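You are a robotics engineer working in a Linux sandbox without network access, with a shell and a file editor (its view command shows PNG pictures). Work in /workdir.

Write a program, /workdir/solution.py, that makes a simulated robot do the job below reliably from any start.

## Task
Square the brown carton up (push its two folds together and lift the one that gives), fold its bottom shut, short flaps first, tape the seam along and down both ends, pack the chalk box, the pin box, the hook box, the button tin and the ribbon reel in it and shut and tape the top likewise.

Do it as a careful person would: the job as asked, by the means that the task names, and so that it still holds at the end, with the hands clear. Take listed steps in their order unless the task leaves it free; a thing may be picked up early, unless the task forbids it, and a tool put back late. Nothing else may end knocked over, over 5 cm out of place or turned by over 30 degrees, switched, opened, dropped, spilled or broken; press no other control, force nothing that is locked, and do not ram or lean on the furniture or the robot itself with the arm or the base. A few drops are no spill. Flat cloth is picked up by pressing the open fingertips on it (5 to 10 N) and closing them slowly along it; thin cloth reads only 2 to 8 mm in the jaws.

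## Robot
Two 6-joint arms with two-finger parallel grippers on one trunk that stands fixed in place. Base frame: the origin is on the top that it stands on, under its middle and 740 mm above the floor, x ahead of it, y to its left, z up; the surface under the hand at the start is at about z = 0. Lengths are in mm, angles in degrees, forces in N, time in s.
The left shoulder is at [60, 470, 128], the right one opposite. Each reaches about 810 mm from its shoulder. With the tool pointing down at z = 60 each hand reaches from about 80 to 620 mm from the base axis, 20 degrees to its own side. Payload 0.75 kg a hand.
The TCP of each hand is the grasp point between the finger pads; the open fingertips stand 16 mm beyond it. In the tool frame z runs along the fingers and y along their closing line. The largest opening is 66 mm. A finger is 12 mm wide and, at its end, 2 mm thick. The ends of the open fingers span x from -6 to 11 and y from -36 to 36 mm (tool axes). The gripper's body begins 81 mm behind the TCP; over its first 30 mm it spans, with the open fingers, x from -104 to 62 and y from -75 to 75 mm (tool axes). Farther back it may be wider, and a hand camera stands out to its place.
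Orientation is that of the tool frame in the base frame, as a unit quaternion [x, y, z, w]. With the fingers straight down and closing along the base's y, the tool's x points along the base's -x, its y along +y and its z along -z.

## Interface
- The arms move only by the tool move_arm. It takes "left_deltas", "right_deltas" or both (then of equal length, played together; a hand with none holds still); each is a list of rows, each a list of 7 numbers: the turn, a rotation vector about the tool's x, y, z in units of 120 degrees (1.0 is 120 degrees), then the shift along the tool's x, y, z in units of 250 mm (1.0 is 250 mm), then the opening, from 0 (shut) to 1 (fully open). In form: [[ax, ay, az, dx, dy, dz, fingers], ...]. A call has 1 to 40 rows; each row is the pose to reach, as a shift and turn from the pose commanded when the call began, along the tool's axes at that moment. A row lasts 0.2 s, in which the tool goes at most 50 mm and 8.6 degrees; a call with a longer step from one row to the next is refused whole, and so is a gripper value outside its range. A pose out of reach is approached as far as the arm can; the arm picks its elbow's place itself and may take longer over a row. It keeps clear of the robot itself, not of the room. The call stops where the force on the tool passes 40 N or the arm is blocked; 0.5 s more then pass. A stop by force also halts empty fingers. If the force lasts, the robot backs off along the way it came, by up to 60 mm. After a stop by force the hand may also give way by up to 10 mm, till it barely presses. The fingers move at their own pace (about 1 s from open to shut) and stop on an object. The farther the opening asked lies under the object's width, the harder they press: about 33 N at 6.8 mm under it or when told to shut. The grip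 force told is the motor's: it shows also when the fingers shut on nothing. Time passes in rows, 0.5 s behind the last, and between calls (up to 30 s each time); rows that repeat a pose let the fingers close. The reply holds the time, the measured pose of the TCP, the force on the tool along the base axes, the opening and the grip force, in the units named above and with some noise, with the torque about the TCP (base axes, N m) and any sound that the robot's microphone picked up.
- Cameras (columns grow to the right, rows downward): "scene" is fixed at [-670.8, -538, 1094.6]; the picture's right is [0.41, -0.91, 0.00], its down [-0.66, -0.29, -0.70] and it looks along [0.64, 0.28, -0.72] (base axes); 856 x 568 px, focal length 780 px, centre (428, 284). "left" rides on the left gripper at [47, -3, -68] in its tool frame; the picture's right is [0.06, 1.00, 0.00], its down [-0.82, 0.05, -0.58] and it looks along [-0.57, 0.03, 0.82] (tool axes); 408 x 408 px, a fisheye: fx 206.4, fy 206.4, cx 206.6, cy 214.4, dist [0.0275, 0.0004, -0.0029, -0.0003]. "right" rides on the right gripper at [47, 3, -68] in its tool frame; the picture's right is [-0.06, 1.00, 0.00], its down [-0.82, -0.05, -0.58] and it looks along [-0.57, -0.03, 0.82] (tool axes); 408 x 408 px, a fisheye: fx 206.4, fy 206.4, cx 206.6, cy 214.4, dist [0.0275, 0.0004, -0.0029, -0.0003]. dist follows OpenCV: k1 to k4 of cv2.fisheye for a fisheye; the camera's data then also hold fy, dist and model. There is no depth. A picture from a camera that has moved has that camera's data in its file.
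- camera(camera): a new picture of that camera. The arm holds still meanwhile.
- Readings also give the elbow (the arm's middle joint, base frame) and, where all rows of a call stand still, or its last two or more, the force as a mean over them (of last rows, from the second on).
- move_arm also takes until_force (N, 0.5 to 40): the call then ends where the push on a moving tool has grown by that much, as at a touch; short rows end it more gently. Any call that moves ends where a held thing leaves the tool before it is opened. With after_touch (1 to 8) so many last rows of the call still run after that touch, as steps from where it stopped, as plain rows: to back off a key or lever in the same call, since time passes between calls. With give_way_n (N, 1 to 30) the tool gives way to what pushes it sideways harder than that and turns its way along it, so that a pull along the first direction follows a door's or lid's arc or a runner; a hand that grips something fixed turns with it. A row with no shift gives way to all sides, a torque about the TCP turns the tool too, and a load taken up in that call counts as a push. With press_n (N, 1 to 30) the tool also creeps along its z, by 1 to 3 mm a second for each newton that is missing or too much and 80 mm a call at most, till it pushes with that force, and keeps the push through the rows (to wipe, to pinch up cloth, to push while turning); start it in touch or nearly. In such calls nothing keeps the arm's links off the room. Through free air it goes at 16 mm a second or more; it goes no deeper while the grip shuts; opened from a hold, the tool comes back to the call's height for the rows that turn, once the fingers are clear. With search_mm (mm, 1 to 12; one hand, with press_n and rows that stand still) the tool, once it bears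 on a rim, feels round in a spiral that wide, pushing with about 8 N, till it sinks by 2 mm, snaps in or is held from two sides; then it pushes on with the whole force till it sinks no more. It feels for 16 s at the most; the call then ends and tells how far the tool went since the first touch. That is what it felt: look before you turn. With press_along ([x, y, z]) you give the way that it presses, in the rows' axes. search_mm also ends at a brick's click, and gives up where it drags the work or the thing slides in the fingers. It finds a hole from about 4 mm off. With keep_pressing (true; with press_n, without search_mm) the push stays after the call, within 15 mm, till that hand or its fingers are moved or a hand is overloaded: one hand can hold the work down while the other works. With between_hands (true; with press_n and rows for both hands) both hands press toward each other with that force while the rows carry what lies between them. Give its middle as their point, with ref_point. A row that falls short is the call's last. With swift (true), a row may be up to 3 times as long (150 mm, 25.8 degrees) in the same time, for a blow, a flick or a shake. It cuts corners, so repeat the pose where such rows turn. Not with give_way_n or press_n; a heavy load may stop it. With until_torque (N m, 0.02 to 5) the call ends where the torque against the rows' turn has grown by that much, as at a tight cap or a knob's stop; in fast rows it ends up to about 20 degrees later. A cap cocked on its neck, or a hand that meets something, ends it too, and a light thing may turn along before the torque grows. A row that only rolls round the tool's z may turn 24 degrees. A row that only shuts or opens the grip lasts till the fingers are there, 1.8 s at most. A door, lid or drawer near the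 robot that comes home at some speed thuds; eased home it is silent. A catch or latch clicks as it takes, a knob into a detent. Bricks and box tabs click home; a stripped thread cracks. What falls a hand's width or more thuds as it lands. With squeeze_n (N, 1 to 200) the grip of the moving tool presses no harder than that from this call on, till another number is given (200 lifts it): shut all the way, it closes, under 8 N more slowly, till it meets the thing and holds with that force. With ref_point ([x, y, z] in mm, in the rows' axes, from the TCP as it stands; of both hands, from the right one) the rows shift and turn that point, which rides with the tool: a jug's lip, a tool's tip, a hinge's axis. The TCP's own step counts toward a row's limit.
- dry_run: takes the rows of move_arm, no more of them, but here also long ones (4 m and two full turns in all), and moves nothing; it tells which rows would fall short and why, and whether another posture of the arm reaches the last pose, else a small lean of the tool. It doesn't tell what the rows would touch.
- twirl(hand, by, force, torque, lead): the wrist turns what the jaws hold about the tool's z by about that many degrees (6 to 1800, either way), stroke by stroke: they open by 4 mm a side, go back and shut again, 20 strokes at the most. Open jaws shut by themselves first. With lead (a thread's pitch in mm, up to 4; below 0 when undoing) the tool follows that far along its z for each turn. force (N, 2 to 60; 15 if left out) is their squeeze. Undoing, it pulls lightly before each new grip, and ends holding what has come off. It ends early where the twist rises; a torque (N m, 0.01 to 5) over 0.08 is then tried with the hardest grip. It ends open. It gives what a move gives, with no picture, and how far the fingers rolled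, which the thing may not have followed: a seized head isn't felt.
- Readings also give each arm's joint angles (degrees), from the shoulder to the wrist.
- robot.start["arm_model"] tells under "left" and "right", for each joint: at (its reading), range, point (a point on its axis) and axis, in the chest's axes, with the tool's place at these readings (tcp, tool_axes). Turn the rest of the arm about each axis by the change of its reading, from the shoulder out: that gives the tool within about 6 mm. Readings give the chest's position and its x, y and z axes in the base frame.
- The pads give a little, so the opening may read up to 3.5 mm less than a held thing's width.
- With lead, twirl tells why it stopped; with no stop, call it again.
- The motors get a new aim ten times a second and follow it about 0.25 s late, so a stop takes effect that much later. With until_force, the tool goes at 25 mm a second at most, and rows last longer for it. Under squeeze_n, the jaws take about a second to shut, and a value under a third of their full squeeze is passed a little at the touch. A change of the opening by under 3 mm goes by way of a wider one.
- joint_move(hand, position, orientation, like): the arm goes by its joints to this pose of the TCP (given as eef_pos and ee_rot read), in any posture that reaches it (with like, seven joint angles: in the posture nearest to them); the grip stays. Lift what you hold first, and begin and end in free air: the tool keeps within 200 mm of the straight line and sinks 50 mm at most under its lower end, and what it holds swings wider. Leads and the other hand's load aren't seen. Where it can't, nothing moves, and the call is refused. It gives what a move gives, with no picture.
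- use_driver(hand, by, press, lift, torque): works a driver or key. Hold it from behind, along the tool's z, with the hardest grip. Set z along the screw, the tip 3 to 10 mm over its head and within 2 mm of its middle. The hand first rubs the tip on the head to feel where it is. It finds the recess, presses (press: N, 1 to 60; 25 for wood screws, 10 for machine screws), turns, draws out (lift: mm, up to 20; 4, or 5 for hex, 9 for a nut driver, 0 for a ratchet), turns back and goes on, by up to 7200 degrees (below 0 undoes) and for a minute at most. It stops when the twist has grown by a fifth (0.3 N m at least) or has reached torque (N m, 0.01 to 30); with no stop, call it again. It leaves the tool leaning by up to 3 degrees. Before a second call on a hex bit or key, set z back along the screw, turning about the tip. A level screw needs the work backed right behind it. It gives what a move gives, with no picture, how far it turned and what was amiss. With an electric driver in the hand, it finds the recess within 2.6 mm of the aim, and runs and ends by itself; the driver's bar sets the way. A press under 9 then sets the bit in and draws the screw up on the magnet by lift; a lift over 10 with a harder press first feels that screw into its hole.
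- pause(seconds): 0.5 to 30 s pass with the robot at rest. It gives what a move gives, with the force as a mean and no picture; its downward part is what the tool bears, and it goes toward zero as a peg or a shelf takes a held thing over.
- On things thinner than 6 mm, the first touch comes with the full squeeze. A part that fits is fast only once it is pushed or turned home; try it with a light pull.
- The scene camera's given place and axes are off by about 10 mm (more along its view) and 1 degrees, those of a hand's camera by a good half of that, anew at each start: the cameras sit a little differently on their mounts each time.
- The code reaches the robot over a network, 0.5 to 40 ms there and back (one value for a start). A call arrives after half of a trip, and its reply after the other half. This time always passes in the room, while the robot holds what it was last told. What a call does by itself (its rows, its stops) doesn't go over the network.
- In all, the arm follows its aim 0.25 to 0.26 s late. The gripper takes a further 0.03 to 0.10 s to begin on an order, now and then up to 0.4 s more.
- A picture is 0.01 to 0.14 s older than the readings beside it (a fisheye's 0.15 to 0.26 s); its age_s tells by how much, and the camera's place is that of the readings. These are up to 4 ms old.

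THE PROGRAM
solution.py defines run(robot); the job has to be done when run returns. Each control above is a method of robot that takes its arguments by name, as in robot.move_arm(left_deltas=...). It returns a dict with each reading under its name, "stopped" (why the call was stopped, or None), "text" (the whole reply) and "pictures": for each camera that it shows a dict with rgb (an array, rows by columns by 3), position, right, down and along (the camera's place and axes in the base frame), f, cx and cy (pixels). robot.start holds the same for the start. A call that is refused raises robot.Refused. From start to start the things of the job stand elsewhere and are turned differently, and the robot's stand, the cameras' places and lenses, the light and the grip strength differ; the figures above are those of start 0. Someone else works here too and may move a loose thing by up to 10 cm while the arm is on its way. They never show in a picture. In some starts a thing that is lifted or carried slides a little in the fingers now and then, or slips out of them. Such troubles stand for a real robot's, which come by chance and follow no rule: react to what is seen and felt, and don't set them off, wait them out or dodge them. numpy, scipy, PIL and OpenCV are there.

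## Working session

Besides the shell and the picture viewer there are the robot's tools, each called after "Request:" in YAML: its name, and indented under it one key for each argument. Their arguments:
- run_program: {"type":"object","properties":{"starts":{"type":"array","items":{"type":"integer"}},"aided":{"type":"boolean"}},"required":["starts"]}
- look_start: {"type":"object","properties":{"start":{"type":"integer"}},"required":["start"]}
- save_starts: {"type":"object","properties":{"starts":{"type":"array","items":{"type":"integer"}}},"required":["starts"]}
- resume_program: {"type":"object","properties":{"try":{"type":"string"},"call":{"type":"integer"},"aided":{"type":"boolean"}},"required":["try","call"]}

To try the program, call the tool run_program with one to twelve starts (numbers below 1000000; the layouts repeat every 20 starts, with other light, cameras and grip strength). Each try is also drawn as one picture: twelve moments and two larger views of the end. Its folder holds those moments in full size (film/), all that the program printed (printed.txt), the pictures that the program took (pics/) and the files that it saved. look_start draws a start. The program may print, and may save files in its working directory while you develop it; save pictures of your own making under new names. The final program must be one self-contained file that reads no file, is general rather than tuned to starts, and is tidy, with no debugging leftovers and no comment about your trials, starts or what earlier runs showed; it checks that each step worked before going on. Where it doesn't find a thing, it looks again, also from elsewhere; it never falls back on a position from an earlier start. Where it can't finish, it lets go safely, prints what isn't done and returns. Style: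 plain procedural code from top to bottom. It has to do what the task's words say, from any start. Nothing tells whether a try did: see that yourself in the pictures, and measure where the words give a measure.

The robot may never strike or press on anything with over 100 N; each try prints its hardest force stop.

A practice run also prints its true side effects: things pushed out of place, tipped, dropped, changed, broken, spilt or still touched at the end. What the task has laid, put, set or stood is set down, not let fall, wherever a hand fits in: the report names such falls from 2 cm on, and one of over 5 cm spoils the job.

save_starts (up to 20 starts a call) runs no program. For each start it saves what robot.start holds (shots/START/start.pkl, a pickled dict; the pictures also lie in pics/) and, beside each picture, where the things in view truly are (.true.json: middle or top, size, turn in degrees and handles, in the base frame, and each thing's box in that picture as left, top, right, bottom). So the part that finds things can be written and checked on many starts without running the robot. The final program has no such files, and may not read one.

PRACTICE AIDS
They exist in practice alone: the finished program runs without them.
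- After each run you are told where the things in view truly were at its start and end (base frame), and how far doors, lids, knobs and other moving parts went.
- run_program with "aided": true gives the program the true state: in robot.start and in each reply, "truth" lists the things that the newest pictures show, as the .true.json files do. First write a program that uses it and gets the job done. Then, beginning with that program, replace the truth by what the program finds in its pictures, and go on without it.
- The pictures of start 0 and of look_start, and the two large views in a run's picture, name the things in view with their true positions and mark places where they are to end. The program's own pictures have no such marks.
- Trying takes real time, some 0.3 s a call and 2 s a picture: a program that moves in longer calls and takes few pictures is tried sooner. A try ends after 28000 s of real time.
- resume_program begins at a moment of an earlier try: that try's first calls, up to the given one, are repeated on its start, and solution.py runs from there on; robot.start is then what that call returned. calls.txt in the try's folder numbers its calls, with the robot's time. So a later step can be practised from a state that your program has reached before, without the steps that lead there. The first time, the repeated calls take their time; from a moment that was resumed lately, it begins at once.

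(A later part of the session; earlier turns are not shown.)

```bash
cd /workdir && sed -n 420,830p src/p3.py
```

```text
        rig.opening[hand] = FULL_OPENING
        swing(**{hand: at(side, 175, 110, 15)})
        move(**{hand: at(side, *LONG_FLAP_ARC[0])})
        settle(hand)
        move(**{hand: [at(side, *step) for step in LONG_FLAP_ARC]}, mm=8, deg=3, hold=1)
        press_down(hand, 14 if hand == RIGHT else 6)
    wait(5)
    move(left=[at(1, *step) for step in LONG_FLAP_ARC[-2:-6:-1] + [(88, 80, 34)]], mm=15)


def hold_long_flaps(box, middle):
    """The left hand takes over both flaps, one finger on each, at the near end."""
    a, b = box.R[:, 0], box.R[:, 1]
    back, across = b * sin(25) - a * cos(25), a * sin(25) + b * cos(25)

    def at(angle, rise=0):
        tip = (local(box, -61, 75, middle + LONG_CREASE + rise) - across * 26
               + 52 * (Z * cos(angle) - b * sin(angle)) + 8 * (b * cos(angle) + Z * sin(angle)))
        return tips_at(tip, slanted(-back, 30, back))

    rig.opening[LEFT] = 50
    swing(left=at(10, 45))
    move(left=at(25, 20))
    settle(LEFT)
    move(left=[at(45), at(70), at(90), at(90, -20)], mm=8, hold=1)
    away = shifted(rig.aim[RIGHT], Z * 50 - b * 50)
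    move(right=[away, shifted(away, Z * 60 - b * 80)])


def shut_flaps(middle, flaps):
    """Folds those that are still open, the short ones first. Returns the carton, with the left hand holding it shut."""
    box, flaps = see_carton(WORK, middle, flaps)
    if min(flaps[2:]) < 82 and max(flaps[:2]) > -15:
        spread_long_flaps(box, middle, 85)
        box, flaps = see_carton(box, middle, (-33, -33, *flaps[2:]))
    if min(flaps[2:]) < 82:
        fold_short_flaps(box, middle)
        box, flaps = see_carton(box, middle, (*flaps[:2], 92, 92))
    if min(flaps[2:]) < 82:
        raise Trouble('a short flap has sprung back')
    if max(flaps[:2]) < 0:
        box = bring_to_work(box, middle, flaps)
    elif max(apart(box, WORK)[0] / 4, apart(box, WORK)[1]) > 5:
        box = slide_carton(box, middle, [WORK])
    fold_long_flaps(box, middle)
    box, flaps = see_carton(box, middle, (50, 88, 92, 92), [LEFT])
    if flaps[0] < 30 or flaps[1] < 70:
        raise Trouble('a long flap has not gone down')
    hold_long_flaps(box, middle)
    box, flaps = see_carton(box, middle, SHUT, [RIGHT])
    if min(flaps) < 70:
        raise Trouble('a long flap has slipped from the hand')
    return box


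# ---------------------------------------------------------------- the tape gun

def in_reach(hand, poses):
    return 'fall short' not in rig.robot.dry_run(**{hand + '_deltas': rows_for(hand, poses)})['text']


def take_gun(box, middle):
    """Brings it to the carton and returns its pose in the tool's frame. A gun too near the arm's base is first slid outwards."""
    gun = see_gun(placed(50, -680, 0), sure=False)
    for slides_left in (2, 1, 0):
        grasp = gun_grasp(gun)
        swing(right=shifted(grasp, Z * 130))
        if not slides_left or in_reach(RIGHT, [shifted(grasp, Y * 5)]):
            break
        goal = shifted(gun, -Y * 18)
        spot = HUB + Z * 54
        slide(RIGHT, spot, towards_shoulder(RIGHT, gun, spot), [gun, goal], 50, 14)
        gun = see_gun(goal)
    rig.opening[RIGHT] = 58
    move(right=shifted(grasp, Z * 40))
    settle(RIGHT)
    move(right=grasp, hold=1)
    settle(RIGHT)
    take_hold(RIGHT, 'tape gun', 23, 200)
    rig.taken[RIGHT] = rig.gun_home = rig.gun_home or rig.taken[RIGHT]
    nudge(RIGHT, Z * 150, mm=15)
    held = see_grip()
    nudge(RIGHT, Z * 120)
    swing(right=gun_at(box, middle, held, *BESIDE_CARTON))
    return see_grip(held)


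def gun_at(box, middle, held, place, lean):
    """The tool pose that puts the roller at a place on the lid, with the gun leaning towards the robot."""
    a, b = box.R[:, 0], box.R[:, 1]
    roller = Pose(local(box, *place) + Z * (middle + LID), turn(b, -lean) @ np.column_stack([-Z, a, -b]))
    return chained(roller, inverse(Pose(local(held, *ROLLER), held.R)))


# The roller's aim: along the seam, over the lid, and the gun's lean. The aim lies inside the carton, and the arm's give
# turns that into the pressure that makes the tape stick. At the far end the stretched arm sags by about 20 mm.
BESIDE_CARTON = (0, -235, 150), 30
UP_FAR_END = [(134, -28, 12), (105, -26, 6), (86, -21, 5), (86, -9, 7), (88, 3, 11), (92, 15, 20), (98, 27, 28)]
FAR_HALF = [(86, 30, 22), (80, 14, 16), (76, -2, 12), (45, -10, 10), (10, -12, 10)]
NEAR_HALF = [(-20, -12, 8), (-50, -12, 8), (-80, -12, 8)]
ROUND_NEAR_EDGE = [(-112, 24, 18), (-128, 30, 58), (-142, 8, 58), (-140, -8, 58)]
ONTO_NEAR_END = [(-124, -10, 58), (-110, -4, 58), (-98, 3, 58)]
GUN_SWAY = 5.  # how far left of its reckoned place the weight of the gun bends the roller


def steady_from_side(box, middle):
    """The left hand leaves the seam to the gun, and presses on the left flap instead."""
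    a, b = box.R[:, 0], box.R[:, 1]
    back = b * cos(30) + a * sin(30)
    hold = tips_at(local(box, -20, 58, middle + LID + 3), slanted(-back, 48, back))
    lifted = shifted(rig.aim[LEFT], Z * (pose_of(LEFT).p[2] + 35 - rig.aim[LEFT].p[2]))
    rig.opening[LEFT] = 30
    move(left=[lifted, shifted(lifted, b * 90), shifted(hold, Z * 40), shifted(hold, Z * 12)])
    settle(LEFT)
    press_down(LEFT, 18)


def tape_seam(box, middle, held):
    """Up the far end, along the seam and down the near end, where setting the gun upright cuts the tape."""
    a, b = box.R[:, 0], box.R[:, 1]
    trim = -Y * GUN_SWAY

    def at(along, height, lean):
        return gun_at(box, middle, held, trim + [along, 0, height], lean)

    def roller():
        return (local(chained(pose_of(RIGHT), held), *ROLLER) - local(box, 0, -GUN_SWAY, middle + LID)) @ box.R

    def roll(*steps):
        """Each step is repeated till the roller is on the seam."""
        for step in steps:
            for _ in range(4):
                move(right=at(*step), mm=6, deg=2.5, hold=1)
                trim[1] = np.clip(trim[1] - 0.7 * roller()[1], -40, 25)
                if abs(roller()[1]) < 6:
                    break

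    def roll_till(reached, first, change):
        for step in first + np.outer(range(8), change):
            roll(step)
            if reached():
                return step
        raise Trouble('the tape gun does not do its work')

    press_down(LEFT, 16)
    move(right=[at(150, 40, 28), at(156, -5, 22), at(148, -28, 16)], hold=2)
    held = see_grip(held)
    trim[2] = np.clip(-48 - roller()[2], -10, 15)
    roll(*UP_FAR_END)
    roll_till(lambda: roller()[0] < 108 and roller()[2] > 5, (96, 37, 28), (0, 5, 0))
    trim[2] = 0
    roll(*FAR_HALF)
    steady_from_side(box, middle)
    roll(*NEAR_HALF)
    held = see_grip(held)
    roll_till(lambda: roller()[0] < -92, (-88, -12, 8), (-9, 0, 0))
    move(right=at(*ROUND_NEAR_EDGE[0]), mm=6, deg=2.5)
    held = see_grip(held)
    roll(*ROUND_NEAR_EDGE[1:])
    held = see_grip(held)
    trim += [0, -10, np.clip(-16 - roller()[2], -15, 15) * 0.8]
    roll(*ONTO_NEAR_END)
    low = roll_till(lambda: roller()[2] < -46, (-88, 4, 58), (0, -8, 0))
    roll(low + (0, 3, -6))
    roll_till(lambda: rig.heard[-1:] == ['snap'], low + (0, 3, -11), (0, 0, -4))
    nudge(RIGHT, -a * 55 - b * 15, mm=10)
    nudge(RIGHT, Z * 90 - b * 70, mm=15)
    lifted = shifted(rig.aim[LEFT], Z * 50)
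    move(left=[lifted, shifted(lifted, Z * 50 + X * 80 + Y * 40)])
    swing(right=gun_at(box, middle, held, *BESIDE_CARTON))


def shut_and_tape(middle, flaps):
    box = retried(shut_flaps, middle, flaps)
    tape_seam(box, middle, retried(take_gun, box, middle, hands=[RIGHT]))
    put_back(RIGHT)
    box, flaps = see_carton(box, middle, SHUT)
    if min(flaps) < 70:
        raise Trouble('the tape does not hold the flaps')
    end_views(box, middle)
    return box


# ---------------------------------------------------------------- turning over and sliding

def turn_over(box):
    """Pinches the long walls between one left and two right fingertips and rolls the carton about that line.

    It lags behind the right hand, which therefore rolls by more than half a turn."""
    def both(angle, height, share, gap):
        place = between(box, shifted(WORK, -4 * X), share)
        a, b = place.R[:, 0], place.R[:, 1]
        centre = local(place, z=height) - (a * 8 + b * 22) * max(0, sin(angle))
        pivot = pointing(-b - Z * tan(35) - a * tan(25), -Z) @ turn(Z, 240)
        up, pitch = turn(b, -angle) @ (Z * cos(15) - a * sin(15)), 32 * cos(angle)
        roller = pointing(b * cos(pitch) - up * sin(pitch), up)
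        return tips_at(centre + b * (82 + gap), pivot), tips_at(centre - b * (82 + gap), roller)

    def go(*stages, **options):
        left, right = zip(*[both(*stage) for stage in stages])
        move(left=list(left), right=list(right), **options)

    rig.opening.update(left=0, right=FULL_OPENING)
    swing(*[shifted(pose, Z * 60) for pose in both(-12, 130, 0, 22)])
    go((-12, 102, 0, 25), (-12, 102, 0, 15))
    settle(LEFT, RIGHT)
    go((-12, 102, 0, -8), mm=5, hold=1)
    go(*[(angle, height, share, -8) for angle, height, share in (
        (-12, 137, 0), (10, 165, 0.2), (45, 180, 0.4), (90, 190, 0.6), (135, 190, 0.8), (165, 170, 1), (188, 145, 1))], mm=15, deg=6)
    go((188, 105, 1, -8), (182, 68, 1, -7), mm=6, hold=1)
    go((182, 72, 1, 20), mm=8)
    go((180, 190, 1, 30))


def turn_upright(box):
    for _ in range(3):
        tried(turn_over, box)
        if tried(see_carton, WORK, UPRIGHT, UP):
            return
        box, _ = see_carton(WORK, BOTTOM_UP, SHUT)
    raise Trouble('the carton does not turn over')


OFF_BOARD_PLACE = [placed(184, -22, 15), placed(178, -32, -20), placed(141, -130, -20), placed(141, -190, -12), placed(160, -250, -5)]


def slide_carton(box, middle, way):
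    """Slides it between both hands, which bear on its long walls."""
    def both(place, gap, rise=7):
        b, height, y = place.R[:, 1], middle + rise, place.p[1]
        return (tips_at(local(place, 0, HALF_WIDTH + 5 + gap, height), slanted(-b, np.interp(y, [-140, -35], [62, 25]), b)),
                tips_at(local(place, 0, -HALF_WIDTH - 7 - gap, height), slanted(b, np.interp(y, [-250, -190], [9, 15]), -b)))

    def go(*stages, **options):
        left, right = zip(*[both(*stage) for stage in stages])
        move(left=list(left), right=list(right), **options)

    rig.opening.update(left=FULL_OPENING, right=FULL_OPENING)
    swing(*both(box, 15, 82))
    go((box, 15))
    settle(LEFT, RIGHT)
    go((box, -9), mm=5)
    go(*[(place, -9) for place in way], mm=12, deg=3, hold=1)
    go((way[-1], 4, 12), (way[-1], 4, 112), mm=15)
    return way[-1]


def slide_off_board_place(box):
    for _ in range(3):
        tried(slide_carton, box, UPRIGHT, [place for place in OFF_BOARD_PLACE if place.p[1] < box.p[1] + 25])
        swing(left=PARKED)
        box, _ = see_carton(OFF_BOARD_PLACE[-1], UPRIGHT, SHUT, [RIGHT])
        if box.p[1] < OFF_BOARD_PLACE[-1].p[1] + 25:
            return
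    raise Trouble('the carton does not slide out of the way')


# ---------------------------------------------------------------- packing

OUT_OF_THE_WAY = Pose(np.array([230., -400., 280.]), DOWN)  # for the right hand


def grasp_room(name, grasp, items, box):
    """The least clearance of a grasp: from the arm's limits and base, the other items and the carton's flaps."""
    half = ITEMS[name].width / 2 + 18
    fingers = grasp.p + np.array([[x, y, 0] for x in (-10, 10) for y in (-half, half)]) @ grasp.R.T
    room = [2 * joint_room(LEFT, shifted(grasp, Z * rise)) for rise in (0, 45)]
    room += [base_room(LEFT, grasp) + 12, flap_room(grasp, box) + 4]
    room += [gap_to(other, item, fingers).min() + 8 for other, item in items.items() if other != name]
    return min(room)


def item_grasp(item, bracket_side, lean):
    out = turn(Z, bracket_side)[:, 0]
    return Pose(item.p + Z * 24 - out * 8 * sin(lean), slanted(out, lean, -out))


def best_grasp(name, items, box):
    """Returns the clearance, the compass direction of the hand's bracket and the lean."""
    item = items[name]
    sides = range(0, 360, 20) if ITEMS[name].round else (yaw_of(item), yaw_of(item) + 180)
    return max((min(grasp_room(name, item_grasp(item, side, lean), items, box), 22 - abs(lean - 22) / 10), side, lean)
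               for side in sides for lean in (16, 22, 28))


def pick(name, item, side, lean):
    size = ITEMS[name]
    rig.opening[LEFT] = min(FULL_OPENING, size.width + 18)
    grasp = item_grasp(item, side, lean)
    swing(left=Pose(np.array([245., 185., 200.]), grasp.R))
    move(left=shifted(grasp, Z * 45), hold=1)
    settle(LEFT)
    close_up = fit_item([look(LEFT)], name, item, 20)
    seen = close_up.pose if close_up.match > 0.55 else item
    if not size.round:
        side += wrapped(yaw_of(seen) - yaw_of(item), 180)
    grasp = item_grasp(seen, side, lean)
    move(left=shifted(grasp, Z * 30), hold=1)
    settle(LEFT)
    touch(LEFT, -Z, 50)
    rig.aim[LEFT] = Pose(pose_of(LEFT).p, grasp.R)
    nudge(LEFT, Z * 3)
    height = pose_of(LEFT).p[2] - item.p[2]
    if height > 36:
        raise Trouble(f'a finger has landed on the {name}')
    take_hold(LEFT, name, size.width, 20)
    nudge(LEFT, Z * 45, mm=15)
    move(left=Pose(np.array([245., 185., 205.]), grasp.R))
    return height


def place(name, box, floor, hang, lean):
    """Boxes are stacked right of the middle and round things left of it, clear of where the short flaps swing."""
    size = ITEMS[name]
    across = 33 if size.round else -35
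    side = yaw_of(box) + (90 - 25 if size.round else -90)
    out = turn(Z, side)[:, 0]
    goal = Pose(local(box, 0, across, floor + hang) - out * 8 * sin(lean), slanted(out, lean, -out))
    above = Pose(local(box, 0, across * 0.6, 205), slanted(out, 5, -out))
    swing(left=above)
    move(left=Pose(local(box, 0, across * 0.7, 130), slanted(out, 10, -out)), hold=1)
    settle(LEFT)
    move(left=shifted(goal, Z * 22), mm=12, hold=1)
    settle(LEFT)
    touch(LEFT, -Z, 22 + floor + 10)
    rig.aim[LEFT] = Pose(pose_of(LEFT).p, goal.R)
    nudge(LEFT, Z)
    set_jaws(LEFT, min(FULL_OPENING, size.width + 14))
    del rig.taken[LEFT]
    move(left=[shifted(rig.aim[LEFT], Z * 50 - out * 8), above], mm=20)


def pack_item(name, others, bench):
    """The bench remembers the board, the carton, how high each stack in it is, and what has been picked up."""
    size, box = ITEMS[name], bench.box
    taken = outline(box, -HALF_LENGTH, HALF_LENGTH, HALF_WIDTH + 10)

    def worth(place, items):
        room = min(25, board_room(place, items, taken))
        return room if room < 3 else min(room + 10, best_grasp(name, items, box)[0])

    if name in bench.picked and lies_in(box, name):
        return
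    bench.board, items = slide_board(*see_goods(bench.board, [name] + others), worth, 8, STATIONS, box)
    items[name] = see_item(name, items[name], bench.board)
    _, side, lean = best_grasp(name, items, box)
    hang = pick(name, items[name], side, lean)
    bench.picked.add(name)
    bench.box, _ = see_carton(box, UPRIGHT, (-50, -50, -5, -5), [RIGHT])
    swing(right=OUT_OF_THE_WAY)
    place(name, bench.box, bench.floors[size.round], hang, lean)
    if not lies_in(bench.box, name):
        raise Trouble(f'the {name} is not in the carton')
    bench.floors[size.round] += size.height


def open_wide():
    """Spreads the upright carton's long flaps till the hand fits between them."""
    box, flaps = see_carton(WORK, UPRIGHT, UP)
    if max(flaps[:2]) > -38:
        spread_long_flaps(box, UPRIGHT, 110)
        box, flaps = see_carton(box, UPRIGHT, (-50, -50, 0, 0))
    if max(flaps[:2]) > -38:
        raise Trouble('a long flap is in the way')
    return box


def pack(board):
    """Returns where the board then lies."""
    bench = SimpleNamespace(box=retried(open_wide), board=board, floors={True: 6., False: 6.}, picked=set())
    swing(right=OUT_OF_THE_WAY)
    for count, name in enumerate(ITEMS):
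        retried(pack_item, name, list(ITEMS)[count + 1:], bench)
    return bench.board


# ---------------------------------------------------------------- the job

def do_job(undone):
    calibrate()
    home, items = see_goods(placed(240, 100, 0), ITEMS, sure=False)
    board = clear_board(home, items)
    stand_up(*square_up())
    undone.pop(0)
    box = retried(shut_and_tape, BOTTOM_UP, UP)
    undone.pop(0)
    turn_upright(box)
    board = pack(board)
    undone.pop(0)
    box = retried(shut_and_tape, UPRIGHT, (-50, -50, 0, 0))
    undone.pop(0)
    slide_off_board_place(box)
    return_board(home, board)
    undone.pop(0)


def run(robot):
    connect(robot)
    undone = ['squaring the carton up', 'shutting and taping its bottom', 'packing it', 'shutting and taping its top',
              'sliding the board back to its place']
    try:
        do_job(undone)
    except (Trouble, robot.Refused) as trouble:
        print(f'Stopped: {trouble}. Not done: {", ".join(undone)}.')
        tried(withdraw, hands=[])
```

```bash
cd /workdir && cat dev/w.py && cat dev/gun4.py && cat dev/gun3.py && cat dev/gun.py
```

```text
# ================================================================ DEV WRAPPER
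import pickle, traceback
DEV = SimpleNamespace(label=[], calls=[], pics=[], truth={}, seen={}, n=0, log=open('log.txt', 'w'), scene=1, fits=[], fix=0)
_STD=('time_s','left_eef','left_ee_','left_con','left_ft','left_wid','left_grip','left_joint','left_elb','right_eef','right_ee_','right_con','right_ft','right_wid','right_grip','right_joint','right_elb','chest','left_mean','right_mean','stops so far','stopped in','left joints','right joints')
MP={'brown carton':('centre',(0,0,-77)),'brown carton back wall':('centre',(0,0,77)),'brown carton left wall':('centre',(-112,0,0)),'brown carton right wall':('centre',(112,0,0))}
for _e,_s in (('top',1),('bottom',-1)):
    for _n,_p in (('front',(0,45.5,-77)),('back',(0,45.5,77)),('left',(-112,41.5,0)),('right',(112,41.5,0))): MP[f'brown carton {_n} {_e} flap']=('pivot',(_p[0],_p[1]*_s,_p[2]))
def _I(v): return ','.join(str(int(round(x))) for x in v)
def cpose(T):
    A=[];B=[]
    for n,(k,p) in MP.items():
        if n in T and k in T[n]: A.append(p); B.append(T[n][k])
    A=np.array(A,float);B=np.array(B,float); R=Rotation.align_vectors(B-B.mean(0),A-A.mean(0))[0].as_matrix()
    return B.mean(0)-R@A.mean(0),R
def cstate(T):
    s=' '.join(f"{n[13]}{n.split()[-2][0].upper() if 'flap' in n else 'W'}={t['now']:.0f}" for n,t in sorted(T.items()) if 'now' in t and n[13:] not in('back wall','right wall') and abs(t['now'])>3 or n=='brown carton left wall')
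    w=T.get('brown carton left wall',{}).get('now',0)
    try:
        if abs(w-90)<12:
            c,R=cpose(T); s=f"c {_I(c)} yaw {wrapped(heading(R[:,0]),180):.0f} v {_I(R[:,1]*100)} "+s
        elif 'brown carton inside' in T:
            t=T['brown carton inside']; s=f"in {_I(t['top'])} yaw {t['yaw']} "+s
    except Exception: pass
    return s
def say(*a):
    s=' '.join(str(x) for x in a); DEV.log.write('>> '+s+'\n')
import builtins
def print(*a): say('PRINT',DEV.n,*a); DEV.log.flush()
class Spy:
    def __init__(s, robot): s.r=robot; s.start=robot.start; s.Refused=robot.Refused
    def __getattr__(s, name):
        fn=getattr(s.r,name)
        def w(**k):
            r=fn(**k); DEV.n+=1; T={t['name']:t for t in r.get('truth',[])}; lab='/'.join(DEV.label)
            if name=='dry_run': DEV.log.write(f"{DEV.n} {lab} dry {r['text'][:200]}\n"); return r
            DEV.truth=T
            if name=='camera':
                DEV.seen.update(T); DEV.pics.append(dict(n=DEV.n,label=lab,cam=k['camera'],pic=r['pictures'][k['camera']],truth=T,read={a:b for a,b in rig.reading.items() if a not in('pictures','truth','text')}))
                DEV.log.write(f"{DEV.n} {lab} cam {k['camera']} {cstate(T)}\n")
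                return r
            e=' // '.join(l for l in r['text'].split('\n') if not l.startswith(_STD))
            hs=''
            for h in (LEFT,RIGHT):
                if h+'_deltas' in k or name=='pause':
                    p=bent(h,Pose(np.array(r[h+'_eef_pos']),Rotation.from_quat(r[h+'_ee_rot']).as_matrix()),rig.error[h][:6]).p; hs+=f" {h[0]} {_I(p)} e {_I(p-rig.aim[h].p)} F {_I(r[h+'_contact_force'])} w{r[h+'_width']:.0f} |"
            if 'slide_board' in lab and 'trimmings board' in T: hs+=f" B {_I(T['trimmings board']['centre'][:2])} {T['trimmings board']['yaw']:.0f}"
            DEV.log.write(f"{DEV.n} {DEV.label[-1] if DEV.label else ''} t{r['time_s']:.0f}{hs} {cstate(T)} {'STOP '+r['stopped'][:60] if r['stopped'] else ''} {e[:160]}\n"); DEV.log.flush()
            if (r['stopped'] and 'until_force' not in k) or 'reach' in e or 'leant' in e or 'thud' in e: say(f'!{DEV.n}',lab,r['stopped'],e[:250])
            DEV.calls.append(dict(n=DEV.n,label=lab,aim={h:tuple(v) for h,v in rig.aim.items()},opening=dict(rig.opening),taken={h:tuple(v) for h,v in rig.taken.items()},home=rig.gun_home and tuple(rig.gun_home),read={a:b for a,b in r.items() if a!='pictures'}))
            return r
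        return w
def scene(tag=''):
    """a scene picture, which also makes the truth list full"""
    if DEV.scene: DEV.label.append('scene'+tag); rig.robot.camera(camera='scene'); DEV.label.pop()
def tsleeve(T):
    N=lambda n:T.get('brown carton '+n)
    w=N('left wall')['now'] if N('left wall') else 180-N('back wall')['now'] if N('back wall') else N('right wall')['now']
    if N('inside'): t=N('inside'); P=placed(*t['top'][:2],t['yaw']); return shifted(P,P.R[:,1]*40),w
    t=N('back wall'); P=placed(*t['centre'][:2],heading(t['axis'])+90)
    if P.R[1,0]>0: P=placed(*P.p[:2],yaw_of(P)+180)
    return shifted(P,-P.R[:,0]*150*cos(w)),w
def tcarton(T):
    c,R=cpose(T); P=alike(placed(c[0],c[1],heading(R[:,0])),WORK); end='bottom' if c[2]>90 else 'top'
    ang={}
    for n in('front','back','left','right'):
        t=T.get(f'brown carton {n} {end} flap'); loc=P.R.T@R@np.array(MP[f'brown carton {n} top flap'][1])*[1,1,0]
        key=('left' if loc[1]>0 else 'right') if n in('front','back') else ('far' if loc[0]>0 else 'near')
        ang[key]=t['now'] if t else np.nan
    return P,np.array([ang[k] for k in('left','right','far','near')])
def tthing(T,name):
    if name=='board': t=T['trimmings board']; return placed(*t['centre'][:2],t['yaw'])
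    if name=='tape gun': t=T['red tape gun']; return placed(*t['handles'][0][:2],t['yaw'])
    t=T[name]; return shifted(placed(*t['centre'][:2],t['yaw']),Z*round(t['foot_top_z'][0]/12)*12)
def gun_now(T,b):
    t=T['red tape gun']; H=np.array(t['handles'][0]); e=unit(np.array(t['centre'])-H); y=unit(np.cross(-b,e)); k=np.arctan2(17,94)
    Xg=e*np.cos(k)-y*np.sin(k); Yg=e*np.sin(k)+y*np.cos(k); return H+236*Xg-34*Yg,Xg
#ENDHELP
def seen_now(n):
    T=dict(DEV.truth)
    for e in DEV.pics[-n:]: T.update(e['truth'])
    return T
def note(*a): DEV.log.write('>> '+' '.join(str(x) for x in a)+'\n')
def _err(P,Q,rnd=False): return np.r_[(P.p-Q.p)[:2],0 if rnd else wrapped(yaw_of(P)-yaw_of(Q),180)]
_see=see
def see(name,take,fit,near,sure=True):
    n0=len(DEV.pics); DEV.fits.append(dict(name=name,call=DEV.n,n0=n0,near=tuple(near),sure=sure,label='/'.join(DEV.label)))
    try: f,views=_see(name,take,fit,near,sure)
    except Trouble:
        if not DEV.fix or not rig.robot.start.get('truth'): raise
        say('  NOT SEEN',name); f,views=Fit(Pose(near.p+X*999,near.R),np.zeros(5),0),take(near,0)
    DEV.fits[-1].update(n1=len(DEV.pics),nv=len(views),fit=(tuple(f.pose),f.values,f.match))
    try:
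        T=seen_now(len(views)); tv=[]
        if name!='carton': P=tthing(T,name)
        elif 'see_sleeve' in DEV.label: P,w=tsleeve(T); tv=[w]
        else: P,ang=tcarton(T); tv=np.r_[T.get('brown carton left wall',{'now':90})['now']-90,ang]
        e=_err(f.pose,P,name in ITEMS and ITEMS[name].round); bad=np.linalg.norm(e[:2])>(18 if name=='tape gun' else 11) or abs(e[2])>5
        (say if bad else note)(f"  {DEV.n} see {name} err {_I(e)} m{f.match:.2f} pics {len(DEV.pics)-n0} val {_I(f.values)} true {' '.join(f'{x:.0f}' for x in tv)}"+' BAD'*int(bad))
        if bad and DEV.fix: f=Fit(P if name=='tape gun' or 'see_sleeve' in DEV.label else alike(P,near),np.nan_to_num(tv),1)
    except Exception as x: note('  no truth',name,f'm{f.match:.2f}',repr(x))
    return f,views
_fit_item=fit_item
def fit_item(views,name,near,reach):
    f=_fit_item(views,name,near,reach)
    try:
        P=tthing(seen_now(len(views)),name); e=_err(f.pose,P,ITEMS[name].round); bad=(np.linalg.norm(e[:2])>9 or abs(e[2])>6)
        (say if bad and f.match>0.5 else note)(f"  {DEV.n} item {name} err {_I(e)} m{f.match:.2f}"+' BAD'*int(bad))
    except Exception: pass
    return f
_fit_grip=fit_grip
def fit_grip(view,tool):
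    f=_fit_grip(view,tool)
    try:
        G=chained(tool,f.pose); t=seen_now(1)['red tape gun']
        note(f'  {DEV.n} grip m{f.match:.2f} val',_I(f.values),'roller',_I(local(f.pose,*ROLLER)),'err',_I(local(G,94,17,29)-t['centre']),'roller err',_I(local(G,*ROLLER)-gun_now(seen_now(1),-G.R[:,2])[0]))
    except Exception as x: note('no grip truth',repr(x))
    return f
_see_carton=see_carton
def see_carton(*a):
    r=_see_carton(*a); note('  flaps',_I(r[1])); return r
_calibrate=calibrate
def calibrate():
    _calibrate(); note('cal',*[np.round(e,1).tolist() for e in rig.error.values()]); save_rig()
def save_rig(): pickle.dump(({h:tuple(m) for h,m in rig.mount.items()},rig.error),open('rig.pkl','wb'))
def resume(run,n):
    """state of the program after call n of an earlier run"""
    m,rig.error=pickle.load(open(f'/workdir/runs/{run}/rig.pkl','rb')); rig.mount={h:Pose(*v) for h,v in m.items()}; save_rig()
    c=[c for c in pickle.load(open(f'/workdir/runs/{run}/calls.pkl','rb')) if c['n']<=n][-1]
    rig.aim={h:Pose(*v) for h,v in c['aim'].items()}; rig.opening=c['opening']; DEV.n=n; rig.taken={h:Pose(*v) for h,v in c.get('taken',{}).items()}; rig.gun_home=c.get('home') and Pose(*c['home'])
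_lies_in=lies_in
def lies_in(box,name):
    r=_lies_in(box,name); t=seen_now(1).get(name); q=None if t is None else (np.array(t['centre'])-box.p)@box.R
    true=q is not None and abs(q[0])<110 and abs(q[1])<75
    (note if r==true else say)(f'  {DEV.n} lies_in {name} {r} true {true}',None if q is None else _I(q),None if t is None else t.get('yaw'),t and t.get('foot_top_z'))
    return true if DEV.fix and rig.robot.start.get('truth') else r
def _wrap(name,loud):
    fn=globals()[name]
    def w(*a,**k):
        DEV.label.append(name+(':'+a[0].split()[0] if a and isinstance(a[0],str) and a[0] in ITEMS else '')); n0=DEV.n
        try: r=fn(*a,**k)
        finally: lab=DEV.label.pop()
        if loud>1: scene(lab)
        if loud: note(f"{n0+1}-{DEV.n} {lab} t{rig.reading['time_s']:.0f}",cstate(DEV.truth))
        return r
    globals()[name]=w
for _n in 'calibrate drag slide see_goods see_sleeve see_carton see_gun see_grip see_item squeeze_folds lift_fold bring_sleeve slide_board take_gun put_back pick end_views withdraw lies_in'.split():
    if _n in globals(): _wrap(_n,0)
for _n in 'open_sleeve overbend push_past_pole stand_on_top fold_short_flaps spread_long_flaps bring_to_work fold_long_flaps hold_long_flaps tape_seam turn_over slide_carton place'.split():
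    if _n in globals(): _wrap(_n,2)
_run=run
def run(robot):
    try:
        if 'trial' in globals():
            spy=Spy(robot); spy.start=dict(robot.start); spy.start['pictures']={**{h:dict(right=X,down=Y,along=Z,position=Z) for h in SHOULDER},**robot.start.get('pictures',{})}
            connect(spy); DEV.truth={t['name']:t for t in robot.start.get('truth',[])}; trial()
        else: _run(Spy(robot))
    except BaseException: say('CRASH',traceback.format_exc()[-900:])
    finally:
        pickle.dump([dict(e,pic=dict(e['pic'],rgb=cv2.imencode('.webp',np.ascontiguousarray(e['pic']['rgb']),[cv2.IMWRITE_WEBP_QUALITY,101])[1])) for e in DEV.pics[40*('trial' not in globals()):]],open('pics.pkl','wb')); pickle.dump(DEV.fits,open('fits.pkl','wb')); pickle.dump(DEV.calls,open('calls.pkl','wb')); DEV.log.close()
"""per taping, compact: a,z,b lean/handlean Fz sounds, for true roller in a range.  args: pattern amin amax [first n tapings]"""
import sys,re; sys.path.insert(0,'/workdir/dev')
from v import *
lo,hi=float(sys.argv[2]),float(sys.argv[3])
for run in runs(sys.argv[1]):
    load(run); C=pickle.load(open(f'/workdir/runs/{run}/calls.pkl','rb')); out=[]; last=0; prev=None; seen=set()
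    for c in C:
        T={t['name']:t for t in c['read'].get('truth',[])}
        if 'tape_seam' not in c['label'] or 'red tape gun' not in T or 'take_gun' in c['label']: continue
        try: P,_=tcarton(T); m=cpose(T)[0][2]
        except Exception: continue
        a,b=P.R[:,0],P.R[:,1]; p,Xg=gun_now(T,b); rig.reading=c['read']; q=P.R.T@(p-P.p)-Z*(m+LID); F=P.R.T@force_on(RIGHT)
        if c['n']>last+20: skip=(m>90) in seen and len(sys.argv)<5; seen.add(m>90); out.append('' if skip else f"\n{run[9:]}{'B' if m>90 else 'T'}@{c['n']}:")
        last=c['n']; snd=''.join(w[0].upper() for w in re.findall(r'rip|snap',' '.join(l for l in c['read']['text'].split('\n') if 'heard' in l)))
        if skip or not(lo<q[0]<hi and abs(q[1])<40) or (prev is not None and np.linalg.norm(q-prev)<3 and not snd): continue
        prev=q; wall=q[2]<0
        out.append(f"{q[0]:.0f}{'' if 7<q[2]<11 else ',%.0f'%q[2]} b{q[1]:.0f} L{np.degrees(np.arcsin(Xg@a)):.0f} F{abs(F[0]) if wall else F[2]:.0f}{snd}|")
    print(''.join(out),end='')
print()
"""per taping: true-minus-estimated lateral place of the roller, split in roller error and carton error, at far wall / far lid / near lid / near wall"""
import sys,re; sys.path.insert(0,'/workdir/dev')
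from v import *
rows=[]
for run in runs(sys.argv[1]):
    load(run); C=pickle.load(open(f'/workdir/runs/{run}/calls.pkl','rb')); log=open(f'/workdir/runs/{run}/log.txt').read()
    F=pickle.load(open(f'/workdir/runs/{run}/fits.pkl','rb'))
    boxes=[(f['call'],Pose(*f['fit'][0])) for f in F if f['name']=='carton' and 'fit' in f]
    grips=[(int(m[0]),np.array([float(x) for x in m[2].split(',')])) for m in re.findall(r'>> +(\d+) grip m(\S+) val \S+ roller (\S+)',log) if float(m[1])>0.4]
    last=0; cur=None
    for c in C:
        T={t['name']:t for t in c['read'].get('truth',[])}
        if 'tape_seam' not in c['label'] or 'red tape gun' not in T or 'take_gun' in c['label']: continue
        try: P,_=tcarton(T); m=cpose(T)[0][2]
        except Exception: continue
        if c['n']>last+30: cur=dict(name=f"{run[9:]}{'B' if m>90 else 'T'}",z=[[],[],[],[]]); rows.append(cur)
        last=c['n']
        a,b=P.R[:,0],P.R[:,1]; p,Xg=gun_now(T,b); rig.reading=c['read']; q=P.R.T@(p-P.p)-Z*(m+LID)
        if abs(q[1])>40 or q[2]>14: continue
        g=[g for g in grips if g[0]<=c['n']][-1]; B=[x for n,x in boxes if n<=c['n']][-1]; r=local(pose_of(RIGHT),*g[1])
        k=0 if 110<q[0]<132 else 1 if 45<q[0]<=110 else 2 if -110<q[0]<=45 else 3 if -131<q[0]<-118 else None
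        if k is not None: cur['z'][k].append([(p-r)@b,(r-P.p)@b-(r-B.p)@B.R[:,1]])
A=[]
for r in rows:
    v=np.array([np.mean(z,axis=0) if z else [np.nan]*2 for z in r['z']]); A.append(v)
    print(r['name'],' | '.join(f'{x:4.0f}{y:4.0f} ={x+y:4.0f}' for x,y in v))
A=np.array(A); print('mean',np.nanmean(A,0).round(1).tolist()); print('sd',np.nanstd(A,0).round(1).tolist(),'total sd',np.nanstd(A.sum(2),0).round(1))
import sys; sys.path.insert(0,'/workdir/dev')
from v import *
run=sys.argv[1]; load(run); C=pickle.load(open(f'/workdir/runs/{run}/calls.pkl','rb'))
for c in C:
    if not int(sys.argv[2])<=c['n']<=int(sys.argv[3]): continue
    T={t['name']:t for t in c['read'].get('truth',[])}
    if 'red tape gun' not in T: continue
    P,_=tcarton(T); m=cpose(T)[0][2]; a,b=P.R[:,0],P.R[:,1]; p,Xg=gun_now(T,b); rig.reading=c['read']
    q=P.R.T@(p-P.p)-Z*(m+LID); ty=pose_of(RIGHT).R[:,1]
    print(c['n'],'roller',I(q),'lean',I([np.degrees(np.arcsin(Xg@a)),np.degrees(np.arcsin(Xg@b))]),'hand lean',I([np.degrees(np.arcsin(-ty[2]))]),'w',c['read']['right_width'],'F',I(P.R.T@force_on(RIGHT)),[l for l in c['read']['text'].split('\n') if 'heard' in l])
```

```bash
cd /workdir && grep -E '>> (!|PRINT|CRASH)' runs/069*/log.txt | cut -c1-200; cat dev/v.py; cat dev/ev.py
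```

```text
runs/069_start120/log.txt:>> PRINT 355 Setback: the tape gun does not do its work.
runs/069_start120/log.txt:>> PRINT 481 Setback: the tape gun does not do its work.
runs/069_start120/log.txt:>> PRINT 607 Stopped: the tape gun does not do its work. Not done: shutting and taping its bottom, packing it, shutting and taping its top, sliding the board back to its plac
runs/069_start121/log.txt:>> PRINT 168 Setback: the hand has not got the flap.
runs/069_start121/log.txt:>> PRINT 188 Setback: the carton is not to be seen.
runs/069_start121/log.txt:>> PRINT 392 Setback: the tape gun does not do its work.
runs/069_start121/log.txt:>> PRINT 519 Setback: the tape gun does not do its work.
runs/069_start121/log.txt:>> PRINT 645 Stopped: the tape gun does not do its work. Not done: shutting and taping its bottom, packing it, shutting and taping its top, sliding the board back to its plac
runs/069_start122/log.txt:>> PRINT 358 Setback: the tape does not hold the flaps.
runs/069_start122/log.txt:>> PRINT 471 Setback: the tape gun does not do its work.
runs/069_start122/log.txt:>> PRINT 598 Stopped: the tape gun does not do its work. Not done: shutting and taping its bottom, packing it, shutting and taping its top, sliding the board back to its plac
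runs/069_start123/log.txt:>> PRINT 323 Setback: the tape gun does not do its work.
runs/069_start125/log.txt:>> PRINT 64 Stopped: the board is not to be seen. Not done: squaring the carton up, shutting and taping its bottom, packing it, shutting and taping its top, sliding the board
runs/069_start126/log.txt:>> !282 take_gun None right hand out of reach, approached as far as the arm can: row 2 (row 2: the arm would meet the robot's body; short by 12.0 mm and 0.0 degrees)
runs/069_start126/log.txt:>> PRINT 282 Setback: a place is out of reach.
runs/069_start126/log.txt:>> PRINT 384 Setback: the tape gun does not do its work.
runs/069_start126/log.txt:>> PRINT 514 Setback: the tape gun does not do its work.
runs/069_start126/log.txt:>> PRINT 1039 Setback: the tape gun does not do its work.
runs/069_start127/log.txt:>> PRINT 306 Setback: the tape gun does not do its work.
runs/069_start127/log.txt:>> PRINT 429 Setback: the tape gun does not do its work.
runs/069_start127/log.txt:>> PRINT 556 Stopped: the tape gun does not do its work. Not done: shutting and taping its bottom, packing it, shutting and taping its top, sliding the board back to its plac
runs/069_start129/log.txt:>> PRINT 342 Setback: the tape gun does not do its work.
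runs/069_start132/log.txt:>> !237 take_gun stopped in row 9 (right hand): the held thing left the tool; the commanded pose is now the measured one 
runs/069_start132/log.txt:>> PRINT 237 Setback: stopped in row 9 (right hand): the held thing left the tool; the commanded pose is now the measured one.
runs/069_start133/log.txt:>> PRINT 337 Setback: the tape gun does not do its work.
runs/069_start133/log.txt:>> PRINT 464 Setback: the tape gun does not do its work.
"""offline helpers for perception"""
import sys,pickle,glob,cv2,numpy as np,time,os
sys.path.insert(0,'/workdir/dev')
import chk
g=chk.load('src/p1.py','src/p2.py','src/p3.py'); globals().update(g)
w=open('/workdir/dev/w.py').read(); exec(w[w.index("MP={"):w.index("def cstate")]); exec(w[w.index("def tsleeve"):w.index("#ENDHELP")])
def load(run):
    """pictures of a run; sets rig.mount and rig.error"""
    f=f'/workdir/runs/{run}/pics.pkl'; E=pickle.load(open(f,'rb')) if os.path.exists(f) else []; f=f'/workdir/runs/{run}/rig.pkl'
    for e in E:
        if e['pic']['rgb'].ndim<3: e['pic']['rgb']=cv2.imdecode(e['pic']['rgb'],1)
    if os.path.exists(f):
        m,rig.error=pickle.load(open(f,'rb')); rig.mount={h:Pose(*v) for h,v in m.items()}
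    else:
        rig.error={h:np.zeros(12) for h in SHOULDER}; rig.mount={}
        for e in E[:2]:
            h=e['cam']; rig.reading=e['read']; t=pose_of(h); c=camera_pose(e['pic']); rig.mount[h]=Pose(t.R.T@(c.p-t.p),t.R.T@c.R)
    return E
def V(e): return corrected(view_of(e['pic'],e['cam']),rig.error[e['cam']])
def draw(e,view,faces,im=None,col=(0,255,0),k=2):
    if im is None: im=cv2.resize(e['pic']['rgb'][:,:,::-1],None,fx=k,fy=k,interpolation=cv2.INTER_CUBIC)
    if len(faces):
        p,a,vis,sil=rims_from(view.p,faces)
        for u,s in zip(project(view,p[vis]),sil[vis]): cv2.circle(im,tuple(((u+0.5)*k).astype(int)),1,col if s else (255,0,255),-1)
    return im
def sheet(ims,cols,out='/tmp/s.png',crop=None):
    if crop: ims=[i[crop[0]:crop[1],crop[2]:crop[3]] for i in ims]
    ims=ims+[ims[0]*0]*(-len(ims)%cols); cv2.imwrite(out,np.vstack([np.hstack(ims[i:i+cols]) for i in range(0,len(ims),cols)]))
def I(v): return ' '.join(f'{x:5.1f}' for x in v)
def runs(pat): return sorted(f.split('/')[-2] for f in glob.glob(f'/workdir/runs/{pat}/calls.pkl'))
"""end views and lid views of runs -> /tmp/s.png ; one row per taping"""
import sys; sys.path.insert(0,'/workdir/dev')
from v import *
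def flat(e,origin,du,dv,nu,nv,k=1.5):
    view=V(e); G=origin+du*((np.arange(nu*k)/k)-nu/2)[None,:,None]+dv*((np.arange(nv*k)/k)-nv/2)[:,None,None]
    return sample(e['pic']['rgb'][:,:,::-1].copy(),project(view,G),0)
rows=[]
for run in runs(sys.argv[1]):
    E=load(run)
    for i,e in enumerate(E):
        if 'end_views' in e['label'] and e['cam']=='left':
            T=dict(E[i-1]['truth']); T.update(E[i-2]['truth']); T.update(e['truth']); P,_=tcarton(T); m=cpose(T)[0][2]; a,b=P.R[:,0],P.R[:,1]
            ims=[flat(e,local(P,114,0,m),b,-Z,120,110),flat(E[i-2],local(P,0,0,m+49),-a,b,240,110),flat(E[i-1],local(P,0,0,m+49),-a,b,240,110),flat(E[i+1],local(P,-114,0,m),-b,-Z,120,110)]
            im=np.hstack(ims); cv2.putText(im,run[9:]+(' B' if m>90 else ' T'),(3,160),0,0.5,(255,255,255),1); rows.append(im)
a,b=int(sys.argv[2]),int(sys.argv[3]); print(len(rows)); sheet(rows[a:b],1)
```

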